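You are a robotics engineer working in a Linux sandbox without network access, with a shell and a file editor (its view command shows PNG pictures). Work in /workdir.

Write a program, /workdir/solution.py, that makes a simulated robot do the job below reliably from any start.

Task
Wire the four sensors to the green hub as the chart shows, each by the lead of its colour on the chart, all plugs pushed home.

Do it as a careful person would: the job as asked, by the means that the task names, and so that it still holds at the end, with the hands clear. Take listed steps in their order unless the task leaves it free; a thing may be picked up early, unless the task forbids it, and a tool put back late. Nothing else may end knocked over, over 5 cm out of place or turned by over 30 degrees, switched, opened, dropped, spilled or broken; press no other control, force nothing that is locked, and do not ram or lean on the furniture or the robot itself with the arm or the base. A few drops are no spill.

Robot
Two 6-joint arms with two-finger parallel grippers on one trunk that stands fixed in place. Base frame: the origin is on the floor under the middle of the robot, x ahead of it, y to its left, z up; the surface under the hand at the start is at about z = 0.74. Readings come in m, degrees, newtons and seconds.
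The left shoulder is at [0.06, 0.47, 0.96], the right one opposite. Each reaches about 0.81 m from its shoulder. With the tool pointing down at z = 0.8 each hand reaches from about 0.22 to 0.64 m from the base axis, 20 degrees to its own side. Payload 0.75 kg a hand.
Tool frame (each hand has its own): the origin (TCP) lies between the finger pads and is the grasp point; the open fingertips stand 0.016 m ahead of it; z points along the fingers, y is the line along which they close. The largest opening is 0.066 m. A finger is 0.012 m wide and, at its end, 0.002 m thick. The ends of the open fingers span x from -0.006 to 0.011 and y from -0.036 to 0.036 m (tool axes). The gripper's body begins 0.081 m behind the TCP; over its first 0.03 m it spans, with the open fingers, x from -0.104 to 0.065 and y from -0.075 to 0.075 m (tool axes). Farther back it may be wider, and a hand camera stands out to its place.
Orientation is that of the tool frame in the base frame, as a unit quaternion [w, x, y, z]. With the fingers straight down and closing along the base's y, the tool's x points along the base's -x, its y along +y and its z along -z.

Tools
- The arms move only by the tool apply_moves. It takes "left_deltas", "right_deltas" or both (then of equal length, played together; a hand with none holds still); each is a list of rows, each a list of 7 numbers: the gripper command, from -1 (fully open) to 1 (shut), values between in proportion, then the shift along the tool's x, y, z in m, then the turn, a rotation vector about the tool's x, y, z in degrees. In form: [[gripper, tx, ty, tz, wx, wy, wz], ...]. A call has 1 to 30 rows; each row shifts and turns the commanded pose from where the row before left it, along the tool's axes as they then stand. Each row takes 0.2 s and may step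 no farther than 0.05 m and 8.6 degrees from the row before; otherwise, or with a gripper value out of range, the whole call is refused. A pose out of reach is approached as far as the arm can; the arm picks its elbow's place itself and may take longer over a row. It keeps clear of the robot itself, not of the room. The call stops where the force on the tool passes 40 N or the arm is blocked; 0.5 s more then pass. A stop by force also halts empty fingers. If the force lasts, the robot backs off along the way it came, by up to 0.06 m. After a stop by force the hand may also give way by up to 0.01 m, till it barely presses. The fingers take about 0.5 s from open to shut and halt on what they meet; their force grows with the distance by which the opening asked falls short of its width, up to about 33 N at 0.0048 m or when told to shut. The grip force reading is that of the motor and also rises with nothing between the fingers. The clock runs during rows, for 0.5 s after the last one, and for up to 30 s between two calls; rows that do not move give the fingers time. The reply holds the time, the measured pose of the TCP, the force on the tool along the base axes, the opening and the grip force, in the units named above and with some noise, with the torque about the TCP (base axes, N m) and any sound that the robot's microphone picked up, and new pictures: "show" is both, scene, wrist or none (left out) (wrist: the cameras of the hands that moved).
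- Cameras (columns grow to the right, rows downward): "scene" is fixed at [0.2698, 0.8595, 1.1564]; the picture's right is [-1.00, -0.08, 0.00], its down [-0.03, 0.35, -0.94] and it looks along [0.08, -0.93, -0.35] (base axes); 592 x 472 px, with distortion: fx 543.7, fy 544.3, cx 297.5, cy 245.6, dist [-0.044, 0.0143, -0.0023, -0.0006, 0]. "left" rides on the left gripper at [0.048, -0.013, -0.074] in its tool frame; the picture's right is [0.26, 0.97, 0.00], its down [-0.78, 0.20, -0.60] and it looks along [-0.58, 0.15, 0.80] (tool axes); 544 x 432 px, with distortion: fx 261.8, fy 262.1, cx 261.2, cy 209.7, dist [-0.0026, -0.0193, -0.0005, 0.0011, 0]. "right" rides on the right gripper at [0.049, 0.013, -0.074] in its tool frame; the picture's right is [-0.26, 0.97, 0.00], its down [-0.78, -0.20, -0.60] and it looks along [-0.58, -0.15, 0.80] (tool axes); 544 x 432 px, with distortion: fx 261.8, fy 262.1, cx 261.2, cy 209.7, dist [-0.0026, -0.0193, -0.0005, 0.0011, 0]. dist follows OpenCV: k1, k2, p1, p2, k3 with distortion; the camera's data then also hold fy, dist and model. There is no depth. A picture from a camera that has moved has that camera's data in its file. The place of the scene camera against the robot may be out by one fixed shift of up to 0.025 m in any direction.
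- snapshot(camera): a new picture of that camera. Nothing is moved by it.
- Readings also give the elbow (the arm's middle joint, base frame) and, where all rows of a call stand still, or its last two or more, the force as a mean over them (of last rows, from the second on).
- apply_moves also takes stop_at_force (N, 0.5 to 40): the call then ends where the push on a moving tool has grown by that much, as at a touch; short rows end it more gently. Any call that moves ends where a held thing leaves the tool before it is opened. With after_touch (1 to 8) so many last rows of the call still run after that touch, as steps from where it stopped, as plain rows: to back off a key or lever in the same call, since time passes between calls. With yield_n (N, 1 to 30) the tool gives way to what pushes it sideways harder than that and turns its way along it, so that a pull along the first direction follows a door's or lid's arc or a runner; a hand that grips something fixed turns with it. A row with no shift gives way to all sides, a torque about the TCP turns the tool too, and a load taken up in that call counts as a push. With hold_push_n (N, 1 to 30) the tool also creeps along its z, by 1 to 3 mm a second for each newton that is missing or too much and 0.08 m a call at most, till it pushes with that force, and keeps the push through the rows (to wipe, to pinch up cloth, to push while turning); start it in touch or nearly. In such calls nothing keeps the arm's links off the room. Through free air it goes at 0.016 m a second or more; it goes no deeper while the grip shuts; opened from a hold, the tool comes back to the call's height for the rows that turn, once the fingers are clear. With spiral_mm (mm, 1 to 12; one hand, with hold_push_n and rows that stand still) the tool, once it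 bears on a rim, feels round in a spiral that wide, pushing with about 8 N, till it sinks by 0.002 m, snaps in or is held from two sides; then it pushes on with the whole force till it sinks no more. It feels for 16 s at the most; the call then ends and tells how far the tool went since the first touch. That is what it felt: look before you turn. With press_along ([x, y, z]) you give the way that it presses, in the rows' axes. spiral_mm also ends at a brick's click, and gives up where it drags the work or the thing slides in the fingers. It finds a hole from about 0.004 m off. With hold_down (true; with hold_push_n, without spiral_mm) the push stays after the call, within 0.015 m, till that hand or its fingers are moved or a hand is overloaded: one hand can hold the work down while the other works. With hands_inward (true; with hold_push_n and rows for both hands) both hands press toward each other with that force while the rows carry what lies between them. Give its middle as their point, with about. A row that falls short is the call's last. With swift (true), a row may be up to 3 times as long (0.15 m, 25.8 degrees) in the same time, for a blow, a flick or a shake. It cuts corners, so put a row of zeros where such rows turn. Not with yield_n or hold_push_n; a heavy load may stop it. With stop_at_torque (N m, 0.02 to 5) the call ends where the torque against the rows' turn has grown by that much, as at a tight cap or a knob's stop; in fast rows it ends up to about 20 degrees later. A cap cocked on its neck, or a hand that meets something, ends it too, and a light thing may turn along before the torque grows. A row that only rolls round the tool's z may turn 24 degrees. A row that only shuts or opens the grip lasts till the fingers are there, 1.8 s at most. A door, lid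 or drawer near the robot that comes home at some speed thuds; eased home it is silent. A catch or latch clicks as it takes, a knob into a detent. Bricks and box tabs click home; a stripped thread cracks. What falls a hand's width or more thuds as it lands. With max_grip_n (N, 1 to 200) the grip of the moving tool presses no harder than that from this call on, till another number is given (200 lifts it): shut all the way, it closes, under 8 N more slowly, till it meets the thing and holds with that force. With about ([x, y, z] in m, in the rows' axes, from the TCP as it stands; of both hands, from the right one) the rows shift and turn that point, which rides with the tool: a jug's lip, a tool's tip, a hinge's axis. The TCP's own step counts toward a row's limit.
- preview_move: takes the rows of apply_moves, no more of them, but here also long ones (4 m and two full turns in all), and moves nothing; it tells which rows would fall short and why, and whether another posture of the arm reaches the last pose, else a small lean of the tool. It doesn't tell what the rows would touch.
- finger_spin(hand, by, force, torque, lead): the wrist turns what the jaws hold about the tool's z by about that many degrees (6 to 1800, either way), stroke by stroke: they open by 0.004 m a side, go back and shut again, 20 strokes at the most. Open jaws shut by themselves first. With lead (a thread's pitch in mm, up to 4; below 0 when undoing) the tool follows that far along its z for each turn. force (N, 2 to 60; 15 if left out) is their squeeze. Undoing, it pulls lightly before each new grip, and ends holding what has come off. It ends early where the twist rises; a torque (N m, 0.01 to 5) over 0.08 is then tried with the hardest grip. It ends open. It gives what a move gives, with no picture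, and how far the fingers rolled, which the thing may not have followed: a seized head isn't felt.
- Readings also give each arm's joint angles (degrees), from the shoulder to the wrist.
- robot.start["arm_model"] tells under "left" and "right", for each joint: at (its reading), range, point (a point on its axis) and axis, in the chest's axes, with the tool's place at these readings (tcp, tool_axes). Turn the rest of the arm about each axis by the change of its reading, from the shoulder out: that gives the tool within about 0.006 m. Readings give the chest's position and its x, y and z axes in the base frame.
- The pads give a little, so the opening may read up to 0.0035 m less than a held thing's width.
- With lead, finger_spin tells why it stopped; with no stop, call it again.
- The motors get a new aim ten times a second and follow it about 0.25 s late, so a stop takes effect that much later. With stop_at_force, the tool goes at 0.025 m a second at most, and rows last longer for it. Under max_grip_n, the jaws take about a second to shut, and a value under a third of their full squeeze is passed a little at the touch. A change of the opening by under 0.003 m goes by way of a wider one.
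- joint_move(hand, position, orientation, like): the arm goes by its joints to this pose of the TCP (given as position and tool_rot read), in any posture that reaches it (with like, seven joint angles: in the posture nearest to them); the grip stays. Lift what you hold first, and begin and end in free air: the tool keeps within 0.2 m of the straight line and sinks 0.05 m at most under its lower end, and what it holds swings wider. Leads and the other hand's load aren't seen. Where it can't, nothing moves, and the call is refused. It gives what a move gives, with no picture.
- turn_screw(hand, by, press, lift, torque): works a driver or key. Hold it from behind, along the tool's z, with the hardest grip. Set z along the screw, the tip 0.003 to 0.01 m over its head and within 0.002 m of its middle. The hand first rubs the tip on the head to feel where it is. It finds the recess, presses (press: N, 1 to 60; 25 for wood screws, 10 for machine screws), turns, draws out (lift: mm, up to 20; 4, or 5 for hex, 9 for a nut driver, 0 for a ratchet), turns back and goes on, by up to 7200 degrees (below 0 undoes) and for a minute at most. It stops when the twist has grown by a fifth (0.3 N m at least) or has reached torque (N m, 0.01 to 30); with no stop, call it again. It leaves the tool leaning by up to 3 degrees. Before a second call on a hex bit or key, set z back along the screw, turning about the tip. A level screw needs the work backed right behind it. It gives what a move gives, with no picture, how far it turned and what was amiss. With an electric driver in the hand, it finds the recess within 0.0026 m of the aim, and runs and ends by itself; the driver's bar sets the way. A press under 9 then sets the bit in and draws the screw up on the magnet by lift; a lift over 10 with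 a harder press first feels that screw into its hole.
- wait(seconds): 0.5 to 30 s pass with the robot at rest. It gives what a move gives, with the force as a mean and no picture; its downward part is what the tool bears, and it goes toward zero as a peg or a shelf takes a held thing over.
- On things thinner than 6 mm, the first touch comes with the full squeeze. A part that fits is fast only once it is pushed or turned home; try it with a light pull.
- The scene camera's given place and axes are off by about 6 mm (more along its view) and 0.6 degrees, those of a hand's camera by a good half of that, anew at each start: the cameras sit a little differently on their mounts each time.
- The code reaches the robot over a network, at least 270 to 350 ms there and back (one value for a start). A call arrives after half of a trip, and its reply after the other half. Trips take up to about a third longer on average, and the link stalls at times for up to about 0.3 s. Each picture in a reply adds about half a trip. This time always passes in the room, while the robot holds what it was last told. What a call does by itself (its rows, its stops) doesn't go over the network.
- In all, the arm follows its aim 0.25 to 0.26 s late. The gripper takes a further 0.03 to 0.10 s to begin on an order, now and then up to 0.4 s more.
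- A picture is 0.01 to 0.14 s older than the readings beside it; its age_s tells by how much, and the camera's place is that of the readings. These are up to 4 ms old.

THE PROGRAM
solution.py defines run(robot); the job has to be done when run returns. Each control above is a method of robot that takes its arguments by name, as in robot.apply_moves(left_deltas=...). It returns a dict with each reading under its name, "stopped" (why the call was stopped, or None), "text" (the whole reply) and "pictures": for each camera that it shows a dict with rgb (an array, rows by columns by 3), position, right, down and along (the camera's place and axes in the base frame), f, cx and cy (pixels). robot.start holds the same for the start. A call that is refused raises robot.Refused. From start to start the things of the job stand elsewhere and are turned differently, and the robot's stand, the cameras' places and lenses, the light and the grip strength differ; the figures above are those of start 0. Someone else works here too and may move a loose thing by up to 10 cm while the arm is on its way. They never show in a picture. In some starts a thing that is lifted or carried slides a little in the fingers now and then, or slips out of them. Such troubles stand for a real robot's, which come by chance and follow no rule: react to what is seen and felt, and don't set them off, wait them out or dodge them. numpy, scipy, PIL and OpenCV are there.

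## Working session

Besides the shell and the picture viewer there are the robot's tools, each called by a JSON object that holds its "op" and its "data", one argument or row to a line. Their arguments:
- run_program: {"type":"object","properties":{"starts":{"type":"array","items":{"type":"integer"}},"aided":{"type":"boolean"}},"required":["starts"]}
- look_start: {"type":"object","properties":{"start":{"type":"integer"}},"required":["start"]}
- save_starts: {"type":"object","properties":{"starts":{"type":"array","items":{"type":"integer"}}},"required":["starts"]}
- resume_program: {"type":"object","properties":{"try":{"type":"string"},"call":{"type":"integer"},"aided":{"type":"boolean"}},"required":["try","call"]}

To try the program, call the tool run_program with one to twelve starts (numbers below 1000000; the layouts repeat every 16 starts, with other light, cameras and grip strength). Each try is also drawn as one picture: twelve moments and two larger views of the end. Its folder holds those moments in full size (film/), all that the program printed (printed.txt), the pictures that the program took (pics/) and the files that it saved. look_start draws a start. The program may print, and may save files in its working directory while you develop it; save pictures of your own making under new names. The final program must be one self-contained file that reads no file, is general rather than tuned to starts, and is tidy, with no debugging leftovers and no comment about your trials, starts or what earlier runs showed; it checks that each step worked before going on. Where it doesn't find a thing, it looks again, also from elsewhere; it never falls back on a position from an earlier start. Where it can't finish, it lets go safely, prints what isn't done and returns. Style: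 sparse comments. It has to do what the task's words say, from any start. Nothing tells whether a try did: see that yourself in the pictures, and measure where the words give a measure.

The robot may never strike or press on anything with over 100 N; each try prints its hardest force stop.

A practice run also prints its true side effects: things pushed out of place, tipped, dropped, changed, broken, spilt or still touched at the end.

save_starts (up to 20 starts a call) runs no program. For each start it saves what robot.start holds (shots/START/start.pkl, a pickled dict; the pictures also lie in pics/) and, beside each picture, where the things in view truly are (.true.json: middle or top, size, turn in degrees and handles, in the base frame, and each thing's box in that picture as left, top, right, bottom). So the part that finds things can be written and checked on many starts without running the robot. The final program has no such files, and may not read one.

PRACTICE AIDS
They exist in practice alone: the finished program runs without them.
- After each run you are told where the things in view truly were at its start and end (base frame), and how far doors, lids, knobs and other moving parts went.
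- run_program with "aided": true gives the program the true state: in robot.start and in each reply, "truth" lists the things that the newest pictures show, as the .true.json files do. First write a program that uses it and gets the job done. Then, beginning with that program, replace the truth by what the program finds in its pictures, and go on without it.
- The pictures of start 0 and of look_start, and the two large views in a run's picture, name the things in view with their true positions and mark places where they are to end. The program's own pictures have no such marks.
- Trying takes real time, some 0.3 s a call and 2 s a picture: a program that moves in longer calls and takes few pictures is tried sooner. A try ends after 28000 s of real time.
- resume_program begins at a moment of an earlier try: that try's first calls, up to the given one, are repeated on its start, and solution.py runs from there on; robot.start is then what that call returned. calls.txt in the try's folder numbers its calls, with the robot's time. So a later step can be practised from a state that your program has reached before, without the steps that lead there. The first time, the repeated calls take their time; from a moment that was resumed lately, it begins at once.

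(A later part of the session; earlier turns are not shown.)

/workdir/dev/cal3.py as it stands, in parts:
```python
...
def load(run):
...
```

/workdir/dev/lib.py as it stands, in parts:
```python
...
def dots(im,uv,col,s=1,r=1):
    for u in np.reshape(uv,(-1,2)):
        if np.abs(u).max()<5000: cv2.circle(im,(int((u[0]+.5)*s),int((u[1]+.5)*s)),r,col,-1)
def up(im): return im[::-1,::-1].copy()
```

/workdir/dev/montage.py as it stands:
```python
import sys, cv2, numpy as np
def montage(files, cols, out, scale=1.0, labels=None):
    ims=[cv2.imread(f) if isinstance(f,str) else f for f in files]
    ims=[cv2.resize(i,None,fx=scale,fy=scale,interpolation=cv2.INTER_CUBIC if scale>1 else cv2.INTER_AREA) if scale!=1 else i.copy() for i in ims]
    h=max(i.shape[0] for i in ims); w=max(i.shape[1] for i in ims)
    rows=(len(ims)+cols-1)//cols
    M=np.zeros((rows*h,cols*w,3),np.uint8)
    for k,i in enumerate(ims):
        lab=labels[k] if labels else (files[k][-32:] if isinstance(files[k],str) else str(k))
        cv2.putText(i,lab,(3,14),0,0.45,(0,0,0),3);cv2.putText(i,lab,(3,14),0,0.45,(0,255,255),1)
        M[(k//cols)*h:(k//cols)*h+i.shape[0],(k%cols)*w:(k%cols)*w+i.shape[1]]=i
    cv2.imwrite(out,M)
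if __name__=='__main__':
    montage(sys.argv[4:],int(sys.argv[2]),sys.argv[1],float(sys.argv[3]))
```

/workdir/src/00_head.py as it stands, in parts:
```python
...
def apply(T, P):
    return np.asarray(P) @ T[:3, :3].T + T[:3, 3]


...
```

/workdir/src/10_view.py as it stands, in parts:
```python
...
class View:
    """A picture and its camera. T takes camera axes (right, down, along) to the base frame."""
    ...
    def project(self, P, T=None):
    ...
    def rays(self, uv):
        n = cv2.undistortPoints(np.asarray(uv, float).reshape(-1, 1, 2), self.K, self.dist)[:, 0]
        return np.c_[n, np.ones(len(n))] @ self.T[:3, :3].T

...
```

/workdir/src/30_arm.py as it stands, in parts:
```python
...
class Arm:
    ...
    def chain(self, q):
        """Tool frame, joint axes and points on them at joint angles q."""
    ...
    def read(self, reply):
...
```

```bash
cd /workdir && cat src/25_plug.py src/30_arm.py src/35_hand.py
```

```text
# ---------------------------------------------------------------- plugs
# Plug frame: origin in the middle of the coloured body, x toward the pin. Profiles are (x, radius).

RADIUS, TIP, SHOULDER = 0.0075, 0.0343, 0.0243
BODY = ((0.0133, RADIUS), (-0.0118, RADIUS), (-0.0133, 0.006))
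RELIEF = ((-0.0133, 0.0045), (-0.0227, 0.003))
COLLAR = ((SHOULDER, 0.0062), (SHOULDER - 0.001, 0.0072), (0.0133, 0.0072))
PIN = ((TIP, 0.0026), (TIP - 0.0012, 0.0037), (SHOULDER, 0.0037))


def plug_frame(p, axis):
    x = unit(np.asarray(axis, float))
    y = unit(np.cross(EZ, x))
    return frame(np.column_stack([x, y, np.cross(x, y)]), p)


def outline(view, T, profile, spacing=2.5):
    """Points round a part's outline: plug frame places, outward picture normals, and the polygon."""
    a = np.linspace(0, 2 * np.pi, 40, endpoint=False)
    P = np.vstack([np.c_[np.full(len(a), x), r * np.cos(a), r * np.sin(a)] for x, r in profile])
    uv = view.project(apply(T, P)).astype(np.float32)
    k = cv2.convexHull(uv, returnPoints=False)[:, 0]
    k = np.r_[k, k[0]]
    sides = np.diff(uv[k], axis=0)
    run = np.r_[0, np.cumsum(np.linalg.norm(sides, axis=1) + 1e-6)]
    s = np.arange(0, run[-1], max(spacing, run[-1] / 90))
    i = np.searchsorted(run, s, side='right') - 1
    t = ((s - run[i]) / (run[i + 1] - run[i]))[:, None]
    n = unit(sides[i] @ [[0, -1], [1, 0]])
    n *= np.sign(((uv[k[i]] - uv.mean(0)) * n).sum(1))[:, None]
    return P[k[i]] * (1 - t) + P[k[i + 1]] * t, n, uv[k]


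def within(polygon, uv, margin=0.0):
    return np.array([cv2.pointPolygonTest(polygon, (float(u), float(v)), True) > -margin for u, v in uv], bool)


def tint(view, colour):
    """A smooth picture that is high on a lead's colour."""
    if colour == 'black':
        return -0.8 * np.log(view.hi + 15)
    return view.sat * ramp(np.abs(wrap(view.hue - HUES[colour][0])), 50, 25) * ramp(view.hi, 10, 30)


def fit_lying(view, colour, T):
    """Refines the frame of a plug that lies about level, from its coloured outline. Gives it and the share that fits."""
    image = tint(view, colour)
    prior = np.array([0.004, 0.004, 0.002, 1e-4, 0.05, 0.2])
    T0, x = T, np.zeros(6)
    for span in (5, 3, 2, 2):
        (Pb, nb, body), (Pr, nr, relief) = outline(view, T, BODY), outline(view, T, RELIEF)
        kb = ~within(relief, view.project(apply(T, Pb)), 1)
        kr = ~within(body, view.project(apply(T, Pr)), 1) & (Pr[:, 0] > -0.022)
        P, n = np.vstack([Pb[kb], Pr[kr]]), np.vstack([nb[kb], nr[kr]])
        at = view.project(apply(T, P))
        ts = np.arange(-span, span + 0.01, 0.25)
        line = at[:, None] + n[:, None] * ts[:, None]
        g = sample(image, line - n[:, None]) - sample(image, line + n[:, None])
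        g *= sample(view.mask(colour), line - 1.5 * n[:, None]) * (sample(view.clear, line, 0) > 0)
        k = np.argmax(g * (1 - 0.3 * (ts / span) ** 2), axis=1)
        ok, e = g[np.arange(len(k)), k] > 0.1, at + n * ts[k, None]
        if ok.sum() < 8:
            return T0, 0.0
        x, _ = robust_fit(lambda x: ((view.project(apply(T0 @ step(x), P[ok])) - e[ok]) * n[ok]).sum(1),
                          x, prior, span / 3)
        T = T0 @ step(x)
    miss = np.abs(((view.project(apply(T, P)) - e) * n).sum(1))
    return T, float(np.mean(ok & (miss < 1.3)))


def find_plugs(view, colour, allowed):
    """Plugs of a colour that lie on the table where allowed(points) holds: a list of (score, frame)."""
    mask = view.mask(colour) * view.clear
    thick = cv2.distanceTransform(cv2.morphologyEx((mask > 0.5).astype(np.uint8), cv2.MORPH_CLOSE, np.ones((2, 2))),
                                  cv2.DIST_L2, 5)
    rows, cols = np.nonzero((thick >= 2.5) & (thick >= cv2.dilate(thick, np.ones((5, 5)))))
    if not len(rows):
        return []
    spots = view.on_level(np.c_[cols, rows], RADIUS)
    size = thick[rows, cols] * apply(inv(view.T), spots)[:, 2] / view.K[0, 0]
    keep = (size > 0.0042) & (size < 0.017) & allowed(spots)
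    seeds = []
    for p in spots[keep][np.argsort(-size[keep])]:
        if all(np.linalg.norm(p - s) > 0.007 for s in seeds):
            seeds.append(p)
    smooth = cv2.GaussianBlur(mask, (0, 0), 1.0)
    found = []
    for seed in seeds[:40]:
        trials = []
        for yaw in range(0, 360, 10):
            R = turn(EZ, yaw)
            wide = unit(np.cross(R[:, 0], seed - view.T[:3, 3]))
            lean = min(abs(unit(seed - view.T[:3, 3]) @ R[:, 0]), 0.9)
            hidden = RADIUS * lean / np.sqrt(1 - lean ** 2)
            probes = [(x, y, 1.0) for x in (-0.01, -0.004, 0.004, 0.01) for y in (-0.0045, 0, 0.0045)]
            probes += [(x - hidden, 0, 1.2) for x in (-0.016, -0.02, -0.026)]
            probes += [(0.018 + hidden, y, -1.5) for y in (-0.004, 0, 0.004)] + [(0.025 + hidden, 0, -1.5)]
            probes += [(x, y, -0.6) for x in (-0.008, 0, 0.008) for y in (-0.0105, 0.0105)]
            probes += [(-0.021 - hidden, y, -0.8) for y in (-0.007, 0.007)]
            x, y, w = np.array(probes).T
            shifts = np.array([(a, b, 0) for a in np.arange(-0.009, 0.0091, 0.003) for b in (-0.002, 0, 0.002)]) @ R.T
            uv = view.project(seed + shifts[:, None] + np.outer(x, R[:, 0]) + np.outer(y, wide))
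            score = sample(smooth, uv, 0) @ w / w[w > 0].sum()
            trials.append((score.max(), frame(R, seed + shifts[score.argmax()])))
        score, T = max(trials, key=lambda t: t[0])
        if score < 0.5:
            continue
        T, share = fit_lying(view, colour, T)
        metal = view.project(apply(T, [(x, y, z) for x in (0.017, 0.021) for y, z in ((-0.004, 0.005), (0, 0.006), (0.004, 0.005))]))
        shine = np.mean(sample(view.clear * (1 - view.mask(colour)), metal, 0))
        if share > 0.35 and shine > 0.4:
            found.append((score + share, T))
    plugs = []
    for score, T in sorted(found, key=lambda f: -f[0]):
        if all(np.linalg.norm(T[:3, 3] - U[:3, 3]) > 0.0125 for _, U in plugs):
            plugs.append((score, T))
    return plugs


# ---------------------------------------------------------------- the arms

DOWN = np.diag([-1.0, 1, -1])
OPEN = 0.066


def pose(p, yaw=0.0, pitch=0.0, roll=0.0):
    """Tool frame: fingers down, camera behind; pitch tips the fingers ahead, roll leans the wrist to the left."""
    return frame(turn(EZ, yaw) @ turn(EX, -roll) @ turn(EY, -pitch) @ DOWN, p)


def pose_angles(T):
    yaw, roll, pitch = Rot.from_matrix(T[:3, :3] @ DOWN).as_euler('ZXY', degrees=True)
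    return np.array([yaw, -pitch, -roll])


class Arm:
    # The joints stick: each trails its command by this much (degrees) while it turns up or down.
    LAG_UP = np.array([0.25, 0.45, 0.55, 0.15, 0.05, 0.4])
    LAG_DOWN = np.array([0.35, 1.75, 0.45, 0.55, 0.45, 0.4])

    def __init__(self, robot, side):
        self.robot, self.side, self.sign = robot, side, 1 if side == 'left' else -1
        start = robot.start
        model = start['arm_model'][side]
        self.used = [i for i, a in enumerate(model['axis']) if np.linalg.norm(a) > 0.5]
        chest = frame(np.array(start['chest axes']).T, start['chest position'])
        self.at = np.array(model['at'])[self.used]
        self.low, self.high = np.array(model['range'])[self.used].T
        self.axes = unit(np.array(model['axis'])[self.used] @ chest[:3, :3].T)
        self.points = apply(chest, np.array(model['point'])[self.used])
        self.home = chest @ frame(Rot.from_matrix(np.array(model['tool_axes']).T).as_matrix(), model['tcp'])
        self.cross = np.array([np.cross(np.eye(3), a) for a in self.axes])
        self.read(start)
        self.cmd = self.q.copy()
        self.opening = self.width
        self.mount = inv(self.chain(self.q)[0]) @ View(start['pictures'][side]).T

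    def chain(self, q):
        """Tool frame, joint axes and points on them at joint angles q."""
        a = np.radians(q - self.at)[:, None, None]
        turns = np.eye(3) + np.sin(a) * self.cross + (1 - np.cos(a)) * self.cross @ self.cross
        R, t, axes, points = np.eye(3), np.zeros(3), np.empty((6, 3)), np.empty((6, 3))
        for i, (o, M) in enumerate(zip(self.points, turns)):
            axes[i], points[i] = R @ self.axes[i], R @ o + t
            t, R = t + R @ (o - M @ o), R @ M
        return frame(R, t) @ self.home, axes, points

    def solve(self, goal, q, model=None):
        """Joint angles near q that put the tool at goal, or None."""
        q = np.array(q, float)
        for _ in range(30):
            T, axes, points = (model or self.chain)(q)
            e = np.r_[goal[:3, 3] - T[:3, 3], 0.2 * rotvec(goal[:3, :3] @ T[:3, :3].T)]
            if np.abs(e).max() < 2e-5:
                return q
            J = np.vstack([np.cross(axes, T[:3, 3] - points).T, 0.2 * axes.T])
            d = np.degrees(np.linalg.solve(J.T @ J + 1e-6 * np.eye(6), J.T @ e))
            q = np.clip(q + d * min(1, 25 / np.abs(d).max()), self.low, self.high)
        return None

    def read(self, reply):
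        s = self.side
        w, x, y, z = reply[s + '_tool_rot']
        T = frame(Rot.from_quat([x, y, z, w]).as_matrix(), reply[s + '_position'])
        coarse = np.array(reply[s + '_joint angles'])[self.used]
        fine = self.solve(T, coarse)
        self.q = coarse if fine is None or np.abs(fine - coarse).max() > 1 else fine
        self.force = np.array(reply.get(s + '_mean force', reply[s + '_wrist_force']))
        self.width = reply[s + '_grip_width']
        self.reply = reply

    def drive(self, path, hold=0, **options):
        """Sends the commanded joints through the given angles."""
        grip = float(np.clip(1 - 2 * self.opening / OPEN, -1, 1))
        rows, q0, T0 = [], self.cmd, self.chain(self.cmd)[0]
        for q in path:
            d = gap(T0, self.chain(q)[0])
            n = int(max(np.linalg.norm(d[:3]) / 0.04, np.linalg.norm(d[3:]) / 0.12, np.abs(q - q0).max() / 12)) + 1
            for k in range(1, n + 1):
                T = self.chain(q0 + (q - q0) * k / n)[0]
                d = gap(T0, T)
                rows.append([grip, *map(float, d[:3]), *map(float, np.degrees(d[3:]))])
                T0 = T
            q0 = q
        rows += [[grip, 0, 0, 0, 0, 0, 0]] * hold
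        for i in range(0, len(rows), 30):
            more = {k: v for k, v in options.items() if k != 'show' or i + 30 >= len(rows)}
            self.read(self.robot.apply_moves(**{self.side + '_deltas': rows[i:i + 30]}, **more))
        self.cmd = q0
        return self.reply


class Hand(Arm):
    """An arm that knows where its tool truly is on the bench, from what its camera has seen of the rail."""

    # joint zeros, camera mount (shift, turn), base on the bench (x, y, z, yaw)
    SPREAD = np.r_[0.01, 0.006, 0.008, 0.04, 0.04, 0.05, [0.003] * 3, [0.006] * 3, 0.02, 0.02, 0.004, 0.04]
    SCATTER = np.r_[[0.001] * 3, [0.005] * 3]

    def __init__(self, robot, side, bench):
        super().__init__(robot, side)
        self.base0 = inv(bench)
        self.sights = []
        self.lag = np.array([-self.LAG_DOWN, self.LAG_UP])
        self.adopt(np.zeros(len(self.SPREAD)))

    def adopt(self, x):
        self.errors = x
        self.zeros = np.degrees(x[:6])
        self.eye = self.mount @ step(x[6:12])
        self.base = step(np.r_[x[12:15], 0, 0, x[15]]) @ self.base0
        self.local = np.eye(4)

    def true_chain(self, q):
        T, axes, points = self.chain(q + self.zeros)
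        B = self.local @ self.base
        return B @ T, axes @ B[:3, :3].T, apply(B, points)

    def tool(self):
        return self.true_chain(self.q)[0]

    def joints(self, T, q=None):
        return self.solve(T, self.q if q is None else q, self.true_chain)

    def learn(self, q, T, info):
        weight = np.linalg.inv(np.linalg.inv(info + np.eye(6)) + np.diag(self.SCATTER ** 2))
        self.sights = self.sights[:12] + self.sights[12:][-15:] + [(q, inv(T), np.linalg.cholesky(weight).T)]

        def misfit(x):
            self.adopt(x)
            D = np.array([Ti @ self.base @ self.chain(q + self.zeros)[0] @ self.eye for q, Ti, _ in self.sights])
            d = np.c_[D[:, :3, 3], rotvec(D[:, :3, :3])]
            return np.r_[np.concatenate([s[2] @ e for s, e in zip(self.sights, d)]), x / self.SPREAD]

        self.adopt(least_squares(misfit, self.errors, x_scale=self.SPREAD, loss='soft_l1', f_scale=2, max_nfev=6).x)

    def see(self, learn=True):
        """The newest picture of this hand, placed on the bench by the rail where it shows."""
        pictures = self.reply.get('pictures') or {}
        if self.side not in pictures:
            self.drive([], hold=1, show='wrist')
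        view = View(self.reply['pictures'][self.side])
        q = self.solve(view.T @ inv(self.mount), self.q)
        if q is not None and np.abs(q - self.q).max() < 1:
            self.q = q
        rough = len(self.sights) < 2
        fit = fit_rail(view, self.tool() @ self.eye, 36 if rough else 14, rough)
        view.anchored = fit is not None and len(fit[2]) >= (100 if rough else 45)
        self.local = np.eye(4)
        if view.anchored:
            T, info, view.edges = fit
            if learn:
                self.learn(self.q, T, info)
            guess = self.tool() @ self.eye
            T = guess @ step(np.linalg.solve(info + np.diag(1 / self.SCATTER ** 2), info @ gap(guess, T)))
            self.local = T @ inv(guess)
        view.T = self.tool() @ self.eye
        view.clear = finger_free(view, inv(self.eye), self.width)
        return view

    def route(self, T, q=None):
        """Joint angles along the straight way to T, or None where the arm can't follow it."""
        q = self.q if q is None else q
        T0 = self.true_chain(q)[0]
        a0, a1 = pose_angles(T0), pose_angles(T)
        for a in (a0, a1):
            a[0] = wrap(a[0] + 45 * self.sign) - 45 * self.sign
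        shift = T[:3, 3] - T0[:3, 3]
        n = int(max(np.linalg.norm(shift) / 0.03, np.abs(a1 - a0).max() / 6)) + 1
        path = []
        for k in range(1, n + 1):
            q = self.joints(pose(T0[:3, 3] + shift * k / n, *(a0 + (a1 - a0) * k / n)), q)
            if q is None or self.room(q) < 0:
                return None
            path.append(q)
        return path

    def room(self, q):
        """Degrees left before a joint's end or a stretched elbow or wrist."""
        return min((q - self.low).min() - 6, (self.high - q).min() - 6, q[2] - 20, q[4] - 6)

    def follow(self, path, hold=1, free=True, **options):
        """Drives the joints through path, commanding each as far ahead as it trails."""
        q0, lead, way, orders = self.q, self.cmd - self.q, np.zeros(6), []
        for q in path:
            d = q - q0
            way = np.where(np.abs(d) > 0.04, np.sign(d), way)
            lead = np.where(way > 0, self.lag[1], np.where(way < 0, self.lag[0], lead))
            orders.append(q + lead)
            q0 = q
        before = self.q
        self.drive(orders, hold, **options)
        if free:
            last = path[-2] if len(path) > 1 else before
            for j in np.flatnonzero((self.q - last) * way > 0.25):
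                side = int(way[j] > 0)
                usual = (-self.LAG_DOWN, self.LAG_UP)[side][j]
                self.lag[side, j] += 0.5 * (np.clip(self.cmd[j] - self.q[j], usual - 0.7, usual + 0.7) - self.lag[side, j])

    def go(self, T, **options):
        path = self.route(T)
        if path is None:
            raise Trouble(f'the {self.side} hand cannot reach {T[:3, 3].round(3)}')
        self.follow(path, **options)


class Trouble(Exception):
    """A step that did not work."""


def finger_free(view, tool, width):
    """1 where the picture is not covered by the gripper; tool is the tool frame in camera axes."""
    clear = np.ones((view.h, view.w), np.float32)
    for s in (-1, 1):
        P = np.array([(x, s * (width / 2 + y), z) for xs, ys, z in FINGER for x in xs for y in ys])
        uv = view.project(apply(tool, P), np.eye(4))
        cv2.fillConvexPoly(clear, cv2.convexHull(np.round(uv).astype(np.int32)), 0)
    return clear


FINGER = (((-0.006, 0.006), (-0.001, 0.004), 0.017), ((-0.022, 0.022), (-0.001, 0.03), -0.04),
          ((-0.03, 0.022), (-0.001, 0.04), -0.075))
```

```bash
cd /workdir && cat /tmp/main.py dev/rec.py dev/lib.py dev/build.sh; cat runs/006_start0/printed.txt | head -100; ls runs/006_start0 runs/006_start0/pics
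```

```text
np.set_printoptions(precision=1, suppress=True, linewidth=150)
def run(robot):
    robot = Recorder(robot); views = []
    try: main(robot, views)
    finally:
        robot.save(); _pickle.dump(views, open('views.pkl', 'wb'))
def main(robot, views):
    G = rail_guess([View(p) for p in robot.start['pictures'].values()])
    L, R = Hand(robot, 'left', G), Hand(robot, 'right', G)
    def rep(h, T, tag):
        e = gap(T, h.tool()); print(tag, 'err', (h.tool()[:3,3]-T[:3,3])*1e3, np.degrees(e[3:]), 'F', h.force, 'w', h.width, 'cmd-q', h.cmd-h.q, h.reply['stopped'], [l for l in h.reply['text'].split('\n') if 'sound' in l or 'hear' in l])
    def look(h, tag):
        v = h.see(); views.append(dict(tag=tag, pic=h.reply['pictures'][h.side], T=v.T, eye=h.eye, width=h.width, truth=h.reply.get('truth'), q=h.q, side=h.side))
        print('   see', tag, v.anchored and len(v.edges), gap(v.T, inv(h.local)@v.T)[:3]*1e3); return v
    R.go(inv(G) @ pose([0.3, -0.33, 1.0]))
    h = L
    for p, a in (([-.12,.08,.18],(0,25,0)), ([-.09,.06,.10],(0,25,20)), ([-.11,.14,.10],(-65,20,0)), ([-.15,.06,.11],(30,5,0))):
        T = pose(p, *a); h.go(T, show='wrist'); rep(h, T, 'survey'); v = look(h, 'survey')
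    ok = lambda P: (P[:,0] > -.35) & (P[:,0] < -.01)
    plugs = find_plugs(views and v, 'yellow', ok)
    print([(s, T[:3,3]*1e3) for s, T in plugs])
    plug = max(plugs, key=lambda f: f[1][0,3])[1]
    h.opening = 0.032
    def grip_pose(plug, up):
        T = pose(plug[:3,3], heading(plug[:,0]), 25)
        T[:3,3] -= T[:3,2]*0.009 + EZ*(plug[2,3]-RADIUS) - EZ*up
        return T
    for up_ in (0.05, 0.022):
        T = grip_pose(plug, up_); h.go(T, show='wrist'); rep(h, T, 'hover'); v = look(h, 'hover')
        plugs = find_plugs(v, 'yellow', ok); print([(s, T[:3,3]*1e3) for s, T in plugs])
        plug = min(plugs, key=lambda f: np.linalg.norm(f[1][:3,3]-plug[:3,3]))[1]
    T = grip_pose(plug, 0.012); h.go(T); rep(h, T, 'low')
    for up_ in (0.004, 0.0, -0.004):
        T = grip_pose(plug, up_); h.go(T, free=False, show='both' if up_ < 0 else 'none'); rep(h, T, 'down')
    look(h, 'down')
    h.opening = 0.0; h.drive([], hold=4, show='wrist'); rep(h, T, 'shut'); look(h, 'shut')
    T = grip_pose(plug, 0.05); h.go(T, show='wrist'); rep(h, T, 'up'); look(h, 'up')
    held = inv(grip_pose(plug, 0.0)) @ plug
    for x in (-0.07, -0.05, -0.03, -0.015, -0.008):
        T = frame(turn(EX, -10), [x-TIP, PORTS[1], SOCKET_Z]) @ inv(held)
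        h.go(T, show='both'); rep(h, T, 'front'); look(h, 'front')
        print([t for t in h.reply['truth'] if t['name'] == 'yellow plug'])
    _pickle.dump({k: v for k, v in h.__dict__.items() if k != 'robot'}, open('hand.pkl', 'wb'))

import pickle as _pickle
class Recorder:
    def __init__(s, robot):
        s.robot, s.start, s.Refused, s.log = robot, robot.start, robot.Refused, []
    def __getattr__(s, name):
        f = getattr(s.robot, name)
        def call(**kw):
            r = f(**kw); s.log.append((name, kw, r)); return r
        return call
    def save(s):
        _pickle.dump((s.start, s.log), open('log.pkl', 'wb'))
import glob, pickle, sys, json, time, os
sys.path.insert(0,'/workdir/dev')
from montage import montage
for _f in sorted(glob.glob('/workdir/src/*.py')):
    exec(compile(open(_f).read(),_f,'exec'))
def bgr(v): return np.clip(v.rgb[:,:,::-1],0,255).astype(np.uint8).copy()
def dots(im,uv,col,s=1,r=1):
    for u in np.reshape(uv,(-1,2)):
        if np.abs(u).max()<5000: cv2.circle(im,(int((u[0]+.5)*s),int((u[1]+.5)*s)),r,col,-1)
def up(im): return im[::-1,::-1].copy()
#!/bin/bash
cd /workdir; cat src/*.py "$@" > solution.py
survey err [ 3.4  2.6 -0.6] [-0.3  0.  -0.2] F [ 0.8 -1.4  5.7] w 0.0661 cmd-q [ 0.2  0.2  0.8 -0.6 -0.6  0.6] None []
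   see survey 426 [0.  0.  0.6]
survey err [-2.1  0.7  1.1] [-0.   0.3  0.3] F [ 0.7 -2.5  4.8] w 0.0661 cmd-q [-0.1  0.7  0.4 -0.7 -0.8  0.7] None []
   see survey 283 [-0.  -0.2 -0.7]
survey err [-0.5 -0.3  2.4] [-0.  -0.  -0.2] F [10.1 -6.4 -6.3] w 0.0661 cmd-q [-0.2 -1.4  0.6  0.  -0.3 -0.5] None []
   see survey 222 [-0.4  0.1 -0. ]
survey err [ 0.6 -0.6  1.5] [ 0.3 -0.4  0.2] F [-9.5 10.6  1.3] w 0.0661 cmd-q [ 0.1  0.7 -0.5  0.2  0.1  0.4] None []
   see survey 181 [ 0.4 -0.2  0.3]
[(np.float64(1.996708670718596), array([-139.7,   23.2,    9. ])), (np.float64(1.9753914746435206), array([-93.4,  35. ,   9. ]))]
hover err [-0.3  0.5 -0.6] [-0.1 -0.1  0. ] F [-10.7   5.9   3.3] w 0.032 cmd-q [-0.1  0.7 -0.7 -0.2  0.3 -0. ] None []
   see hover 85 [-0.3  0.  -0. ]
[(np.float64(1.9991871592947223), array([-138.6,   25. ,    9.2])), (np.float64(1.9970611387134865), array([-93.,  36.,   9.])), (np.float64(1.2844565896651685), array([-140.2,   37.5,    7.9]))]
hover err [ 0.6 -0.6  0.7] [-0.1 -0.1  0. ] F [-8.1  5.9  5.6] w 0.032 cmd-q [-0.1  0.6 -0.5 -0.1 -0.7 -0.2] None []
   see hover 76 [-0.3  0.   0. ]
[(np.float64(1.9989481467690873), array([-92.7,  35.4,   8.4])), (np.float64(1.9882651567026284), array([-138.2,   25.6,    9.4]))]
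low err [ 0.5 -0.3  0.4] [-0.1  0.1  0.1] F [-7.9  6.3  5.6] w 0.032 cmd-q [ 0.1  0.6 -0.4  0.3 -0.8 -0.6] None []
down err [-0.3  0.7 -0.2] [-0.1 -0.2  0.4] F [ 0.7 -2.2  7. ] w 0.0318 cmd-q [-0.1  0.7  0.2 -0.5 -0.4  0.6] None []
down err [1.9 0.1 3.9] [-0.4 -0.2 -0.1] F [-12.3  12.8  13.2] w 0.0315 cmd-q [ 0.2  1.1 -0.5  0.  -0.7 -0.1] None []
down err [ 2.6 -0.4  7.9] [-0.4 -0.5  0. ] F [-16.6  16.9  23.4] w 0.0308 cmd-q [ 0.3  1.6 -0.5  0.6 -1.  -0.9] None []
   see down 95 [-0.2 -0.1  0.2]
shut err [ 3.6 -2.5  8.4] [-0.2 -0.7  0.5] F [-17.   16.   22.4] w 0.0139 cmd-q [ 0.3  1.4 -0.   0.2 -1.3 -0.2] stopped in row 1 (left hand): the force on the tool passed its limit at 40 N (the readings are from after the stop); the commanded pose is now the measured one []
   see shut 63 [-0.3  0.1 -0. ]
up err [ 0.2 -0.1 12.8] [-0.2 -0.4  0.2] F [ 0.  -0.2 -9.4] w 0.0139 cmd-q [ 0.2  0.1 -0.6  0.  -0.9 -0.1] None []
   see up 119 [-0.3  0.   0.1]
front err [-0.2  0.8 10.7] [ 0.6 -0.   0.2] F [0.8 0.5 2.3] w 0.0134 cmd-q [ 0.4  2.4  0.1 -2.9 -0.6  3.3] None []
   see front 82 [-0.1 -0.1 -0.2]
[{'name': 'yellow plug', 'centre': [0.384, 0.106, 0.748], 'size': [0.015, 0.015, 0.057], 'yaw': -166.0, 'tilt': 90, 'foot_top_z': [0.74, 0.755]}, {'name': 'yellow plug', 'centre': [0.424, 0.155, 0.79], 'size': [0.015, 0.015, 0.057], 'yaw': 175.0, 'tilt': 91, 'foot_top_z': [0.782, 0.799]}]
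front err [ 0.3 -1.1 14.9] [ 1.1 -0.3 -0.1] F [-9.   7.5  3.3] w 0.0134 cmd-q [ 0.1  2.8 -0.9 -2.7 -0.8  2.7] None []
   see front 126 [-0.1 -0.2 -0.1]
[{'name': 'yellow plug', 'centre': [0.384, 0.105, 0.748], 'size': [0.015, 0.015, 0.057], 'yaw': -166.0, 'tilt': 90, 'foot_top_z': [0.739, 0.757]}, {'name': 'yellow plug', 'centre': [0.443, 0.152, 0.794], 'size': [0.015, 0.015, 0.057], 'yaw': 148.0, 'tilt': 91, 'foot_top_z': [0.786, 0.803]}]
front err [ 0.3 -1.3 13.1] [ 1.1 -0.4 -0.2] F [-9.2  8.4  2.7] w 0.0134 cmd-q [ 0.1  2.8 -1.2 -2.  -0.3  1.8] None []
   see front 173 [ 0.  -0.2 -0.1]
[{'name': 'yellow plug', 'centre': [0.383, 0.101, 0.748], 'size': [0.015, 0.015, 0.057], 'yaw': -165.0, 'tilt': 90, 'foot_top_z': [0.739, 0.757]}, {'name': 'yellow plug', 'centre': [0.464, 0.152, 0.793], 'size': [0.015, 0.015, 0.057], 'yaw': 152.0, 'tilt': 92, 'foot_top_z': [0.784, 0.801]}]
front err [ 1.6 -2.2 10.5] [ 1.1 -0.2 -0.3] F [-8.7  8.6  3. ] w 0.0134 cmd-q [ 0.3  2.3 -1.  -2.6 -0.3  2.3] None []
   see front 158 [ 0.2 -0.2 -0. ]
[{'name': 'yellow plug', 'centre': [0.381, 0.09, 0.748], 'size': [0.015, 0.015, 0.057], 'yaw': -167.0, 'tilt': 90, 'foot_top_z': [0.739, 0.757]}, {'name': 'yellow plug', 'centre': [0.48, 0.151, 0.79], 'size': [0.015, 0.015, 0.057], 'yaw': 148.0, 'tilt': 91, 'foot_top_z': [0.781, 0.798]}]
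front err [ 1.6 -2.6 10.9] [ 0.9 -0.6 -0.2] F [-9.7  9.1  3.2] w 0.0134 cmd-q [ 0.2  2.4 -1.  -1.8 -0.4  1.6] None []
   see front 141 [ 0.1  0.  -0.1]
[{'name': 'yellow plug', 'centre': [0.378, 0.083, 0.748], 'size': [0.015, 0.015, 0.057], 'yaw': -169.0, 'tilt': 90, 'foot_top_z': [0.739, 0.757]}, {'name': 'yellow plug', 'centre': [0.487, 0.151, 0.79], 'size': [0.015, 0.015, 0.057], 'yaw': 157.0, 'tilt': 92, 'foot_top_z': [0.781, 0.798]}]
runs/006_start0:
calls.txt
film
film.png
hand.pkl
log.pkl
pics
printed.txt
solution.py
views.pkl

runs/006_start0/pics:
000_left.json
000_left.png
000_right.json
000_right.png
000_scene.json
000_scene.png
002_left.json
002_left.png
004_left.json
004_left.png
005_left.json
005_left.png
007_left.json
007_left.png
008_left.json
008_left.png
010_left.json
010_left.png
015_left.json
015_left.png
015_scene.json
015_scene.png
016_left.json
016_left.png
017_left.json
017_left.png
018_left.json
018_left.png
018_scene.json
018_scene.png
019_left.json
019_left.png
019_scene.json
019_scene.png
020_left.json
020_left.png
020_scene.json
020_scene.png
021_left.json
021_left.png
021_scene.json
021_scene.png
022_left.json
022_left.png
022_scene.json
022_scene.png
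```

```bash
cd /workdir && cat dev/montage.py && cat > /tmp/a.py <<'E'
exec(open('/workdir/dev/lib.py').read())
vs = pickle.load(open('runs/006_start0/views.pkl','rb'))
ims=[]
for d in vs:
    if d['tag'] in ('down','shut','up') or d is vs[-1]:
        ims.append(up(np.asarray(d['pic']['rgb'])[:,:,::-1]))
im=np.vstack([np.hstack(ims[:2]),np.hstack(ims[2:4])])
cv2.imwrite('out/a.png',cv2.resize(im,None,fx=1.4,fy=1.4,interpolation=cv2.INTER_CUBIC))
E
python3 /tmp/a.py
```

```text
import sys, cv2, numpy as np
def montage(files, cols, out, scale=1.0, labels=None):
    ims=[cv2.imread(f) if isinstance(f,str) else f for f in files]
    ims=[cv2.resize(i,None,fx=scale,fy=scale,interpolation=cv2.INTER_CUBIC if scale>1 else cv2.INTER_AREA) if scale!=1 else i.copy() for i in ims]
    h=max(i.shape[0] for i in ims); w=max(i.shape[1] for i in ims)
    rows=(len(ims)+cols-1)//cols
    M=np.zeros((rows*h,cols*w,3),np.uint8)
    for k,i in enumerate(ims):
        lab=labels[k] if labels else (files[k][-32:] if isinstance(files[k],str) else str(k))
        cv2.putText(i,lab,(3,14),0,0.45,(0,0,0),3);cv2.putText(i,lab,(3,14),0,0.45,(0,255,255),1)
        M[(k//cols)*h:(k//cols)*h+i.shape[0],(k%cols)*w:(k%cols)*w+i.shape[1]]=i
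    cv2.imwrite(out,M)
if __name__=='__main__':
    montage(sys.argv[4:],int(sys.argv[2]),sys.argv[1],float(sys.argv[3]))
```

View /workdir/out/a.png

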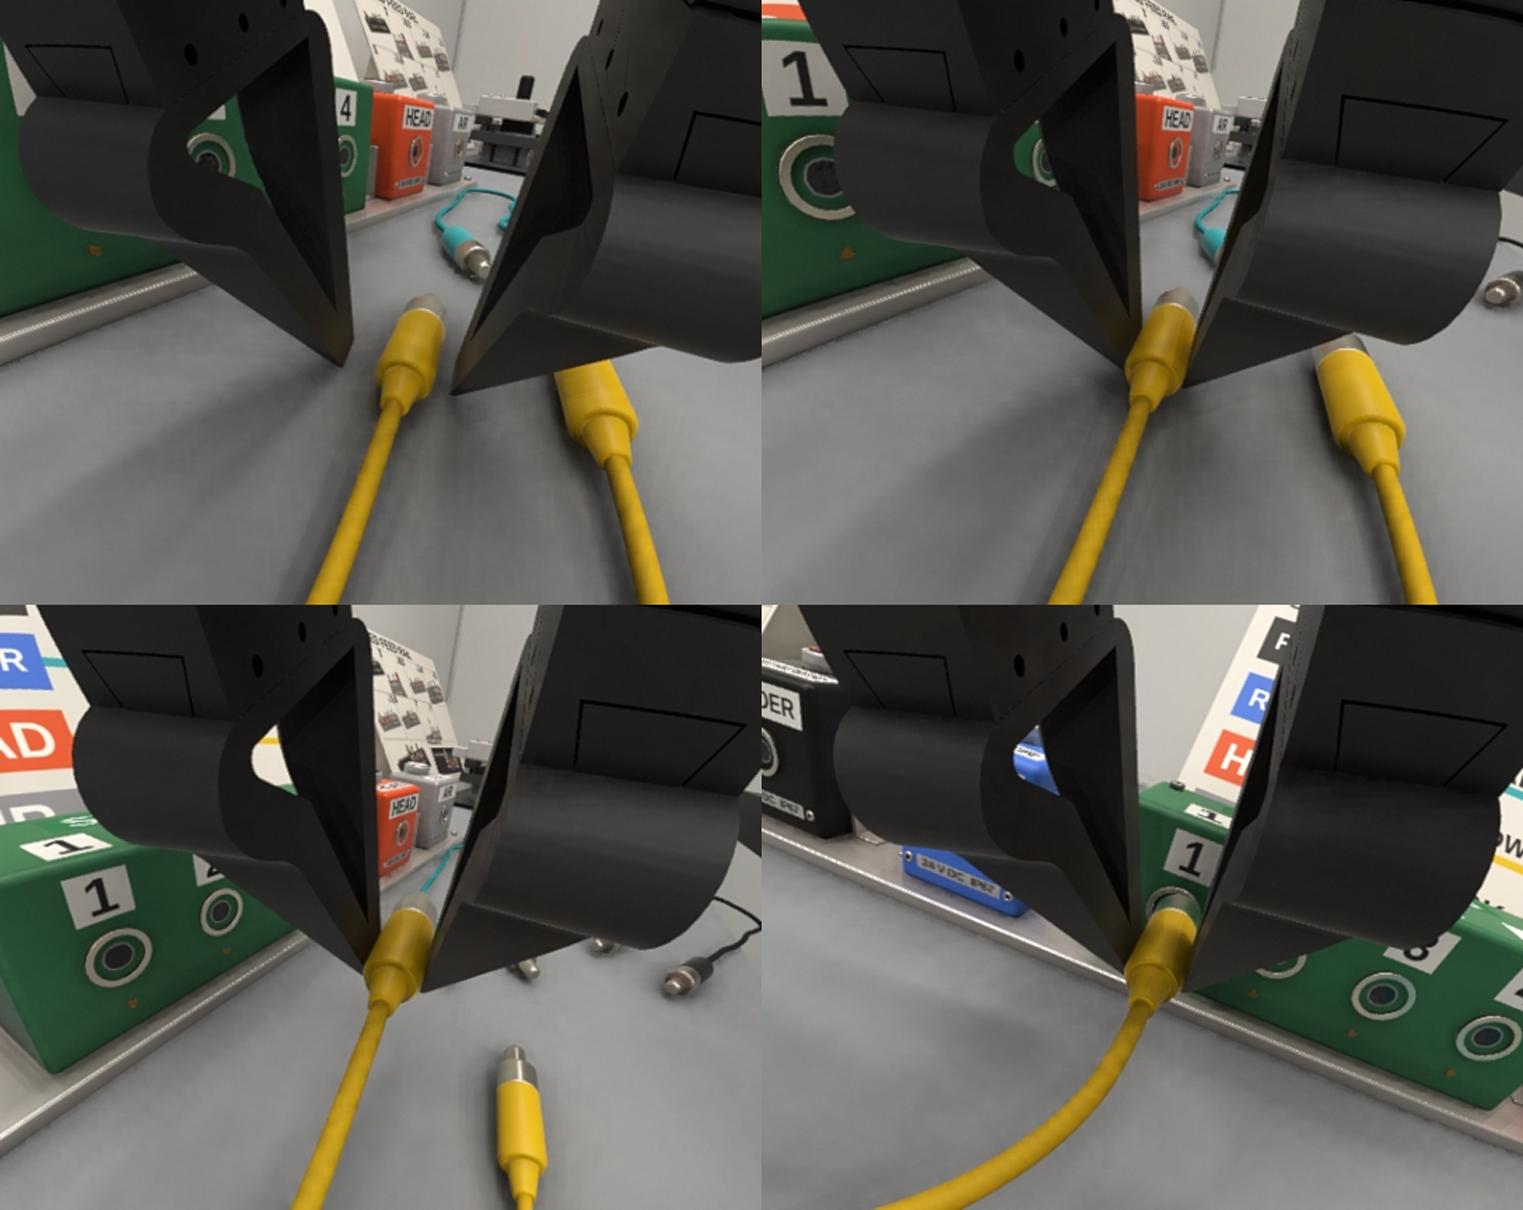

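```bash
cd /workdir && cat > /tmp/a.py <<'E'
exec(open('/workdir/dev/lib.py').read())
class Rb: pass
ims=[]
for s in (0,5):
    st=pickle.load(open(f'shots/{s}/start.pkl','rb'))
    r=Rb(); r.start=st
    for side in ('left','right'):
        a=Arm(r,side); v=View(st['pictures'][side])
        im=np.clip(np.asarray(st['pictures'][side]['rgb'],float)[:,:,::-1]/255,0,1)**0.6*255
        im=cv2.resize(im.astype(np.uint8),None,fx=1.5,fy=1.5,interpolation=cv2.INTER_CUBIC)
        T=a.chain(a.q)[0]
        print(s,side,a.mount[:3,3],a.width)
        dots(im,v.project(apply(T,[(x,y,0.016) for x in (-0.006,0.011) for y in (-.036,-.033,.033,.036)])),(0,0,255),1.5,2)
        dots(im,v.project(apply(T,[(0,0,0)])),(0,255,0),1.5,2)
        ims.append(up(im))
montage(ims,2,'out/a.png')
E
python3 /tmp/a.py
```

```text
0 left [ 0.04854268 -0.01220966 -0.07371014] 0.0661
0 right [ 0.04873925  0.01376802 -0.07314988] 0.0659
5 left [ 0.04851432 -0.01211966 -0.07356588] 0.0659
5 right [ 0.04880752  0.0138558  -0.07339959] 0.0663
```

View /workdir/out/a.png

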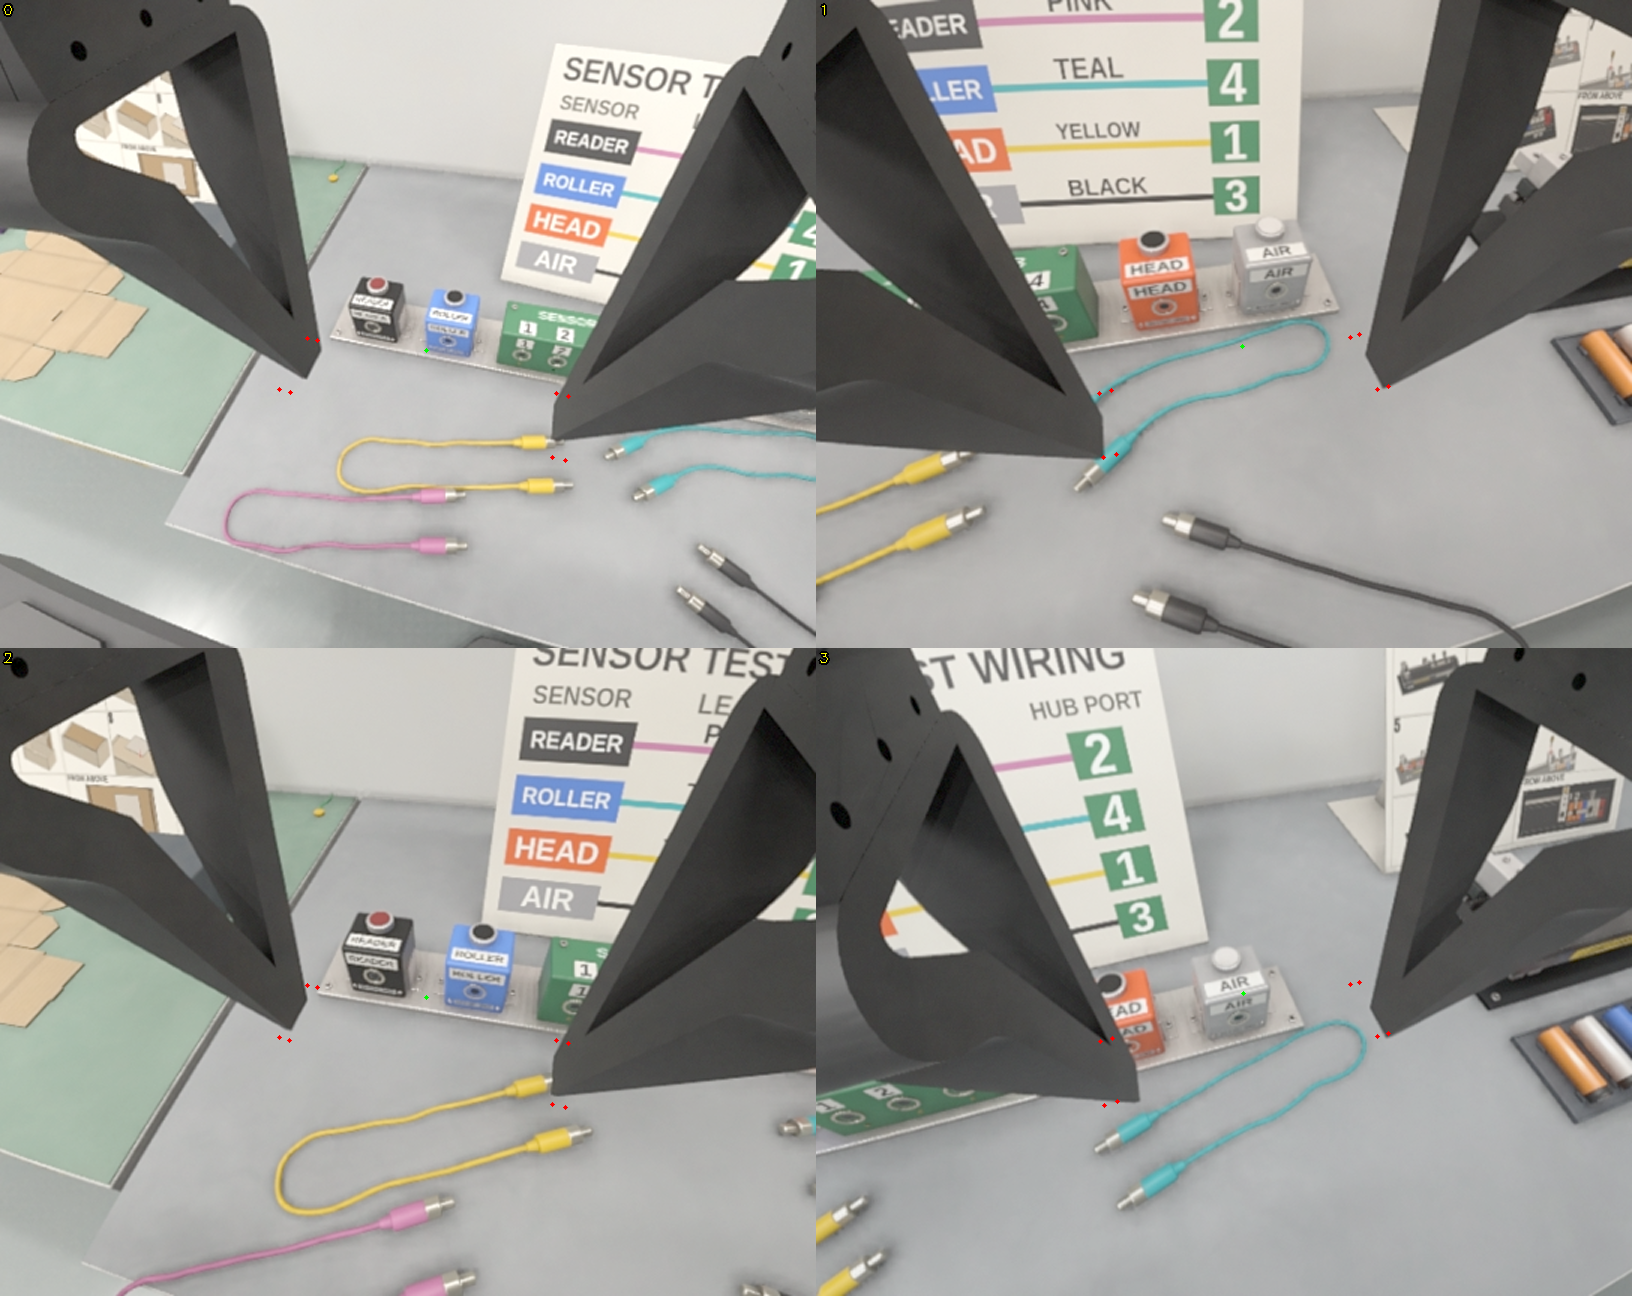

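```bash
cd /workdir && cat > /tmp/a.py <<'E'
exec(open('/workdir/dev/lib.py').read())
class Rb: pass
np.set_printoptions(precision=1,suppress=True,linewidth=150)
data=[]
for s in range(16):
    st=pickle.load(open(f'shots/{s}/start.pkl','rb'))
    r=Rb(); r.start=st
    for side in ('left','right'):
        a=Arm(r,side); v=View(st['pictures'][side])
        data.append((s,side,a.mount,a.width,v))
# model: A, B, D (inner far edge end), E (outer edge end); y outward from half width
def pts(m,w,s):
    A,B,D,E=np.c_[m.reshape(4,2)[:,0],np.zeros(4),np.zeros(4)] if False else m.reshape(4,3)
    out=[];segs=[]
    for P,Q,n,lo,hi in ((A,B,5,.2,.8),(B,D,14,.05,.9),(E,A,10,.1,.92)):
        t=np.linspace(lo,hi,n)[:,None]; out.append(P+(Q-P)*t); segs.append(np.tile(Q-P,(n,1)))
    out=np.vstack(out); segs=np.vstack(segs)
    out[:,1]=s*(out[:,1]+w/2); segs[:,1]*=s
    return out,segs
# contour corners
rows=[]
for s,side,M,w,v in data:
    dark=(v.hi<0.5*np.clip(v.light,100,150)).astype(np.uint8)
    dark=cv2.morphologyEx(dark,cv2.MORPH_OPEN,np.ones((5,5)))
    cs,_=cv2.findContours(dark,cv2.RETR_EXTERNAL,cv2.CHAIN_APPROX_NONE)
    for sg in (-1,1):
        near=sg*M[1,3]>0
        ex=v.project(np.array([[0.003,sg*.034,0.016]]),M)[0]
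        c=max([c for c in cs if np.linalg.norm(c[:,0]-ex,axis=1).min()<25],key=len,default=None)
        if c is None: continue
        p=cv2.approxPolyDP(c,2.0,True)[:,0]
        d=np.linalg.norm(p-ex,axis=1); k=np.argsort(d)[:2]; k=k[np.argsort(p[k,1])]
        v.T=M
        R=v.rays(p[k].astype(float)); R=R/R[:,2:]*(0.016-M[2,3])+M[:3,3]
        R[:,1]=R[:,1]*sg-w/2
        rows.append(np.r_[near,R[0,:2]*1e3,R[1,:2]*1e3])
rows=np.array(rows)
for n in (0,1): print(n,len(rows[rows[:,0]==n]),np.median(rows[rows[:,0]==n],0),rows[rows[:,0]==n].std(0))
E
python3 /tmp/a.py
```

```text
0 32 [ 0.   7.6  0.8 -0.1  1.3] [0.  2.6 2.4 2.4 2.7]
1 32 [ 1.   8.6  0.6 -1.   0.4] [0.  2.7 2.1 3.1 2.3]
```

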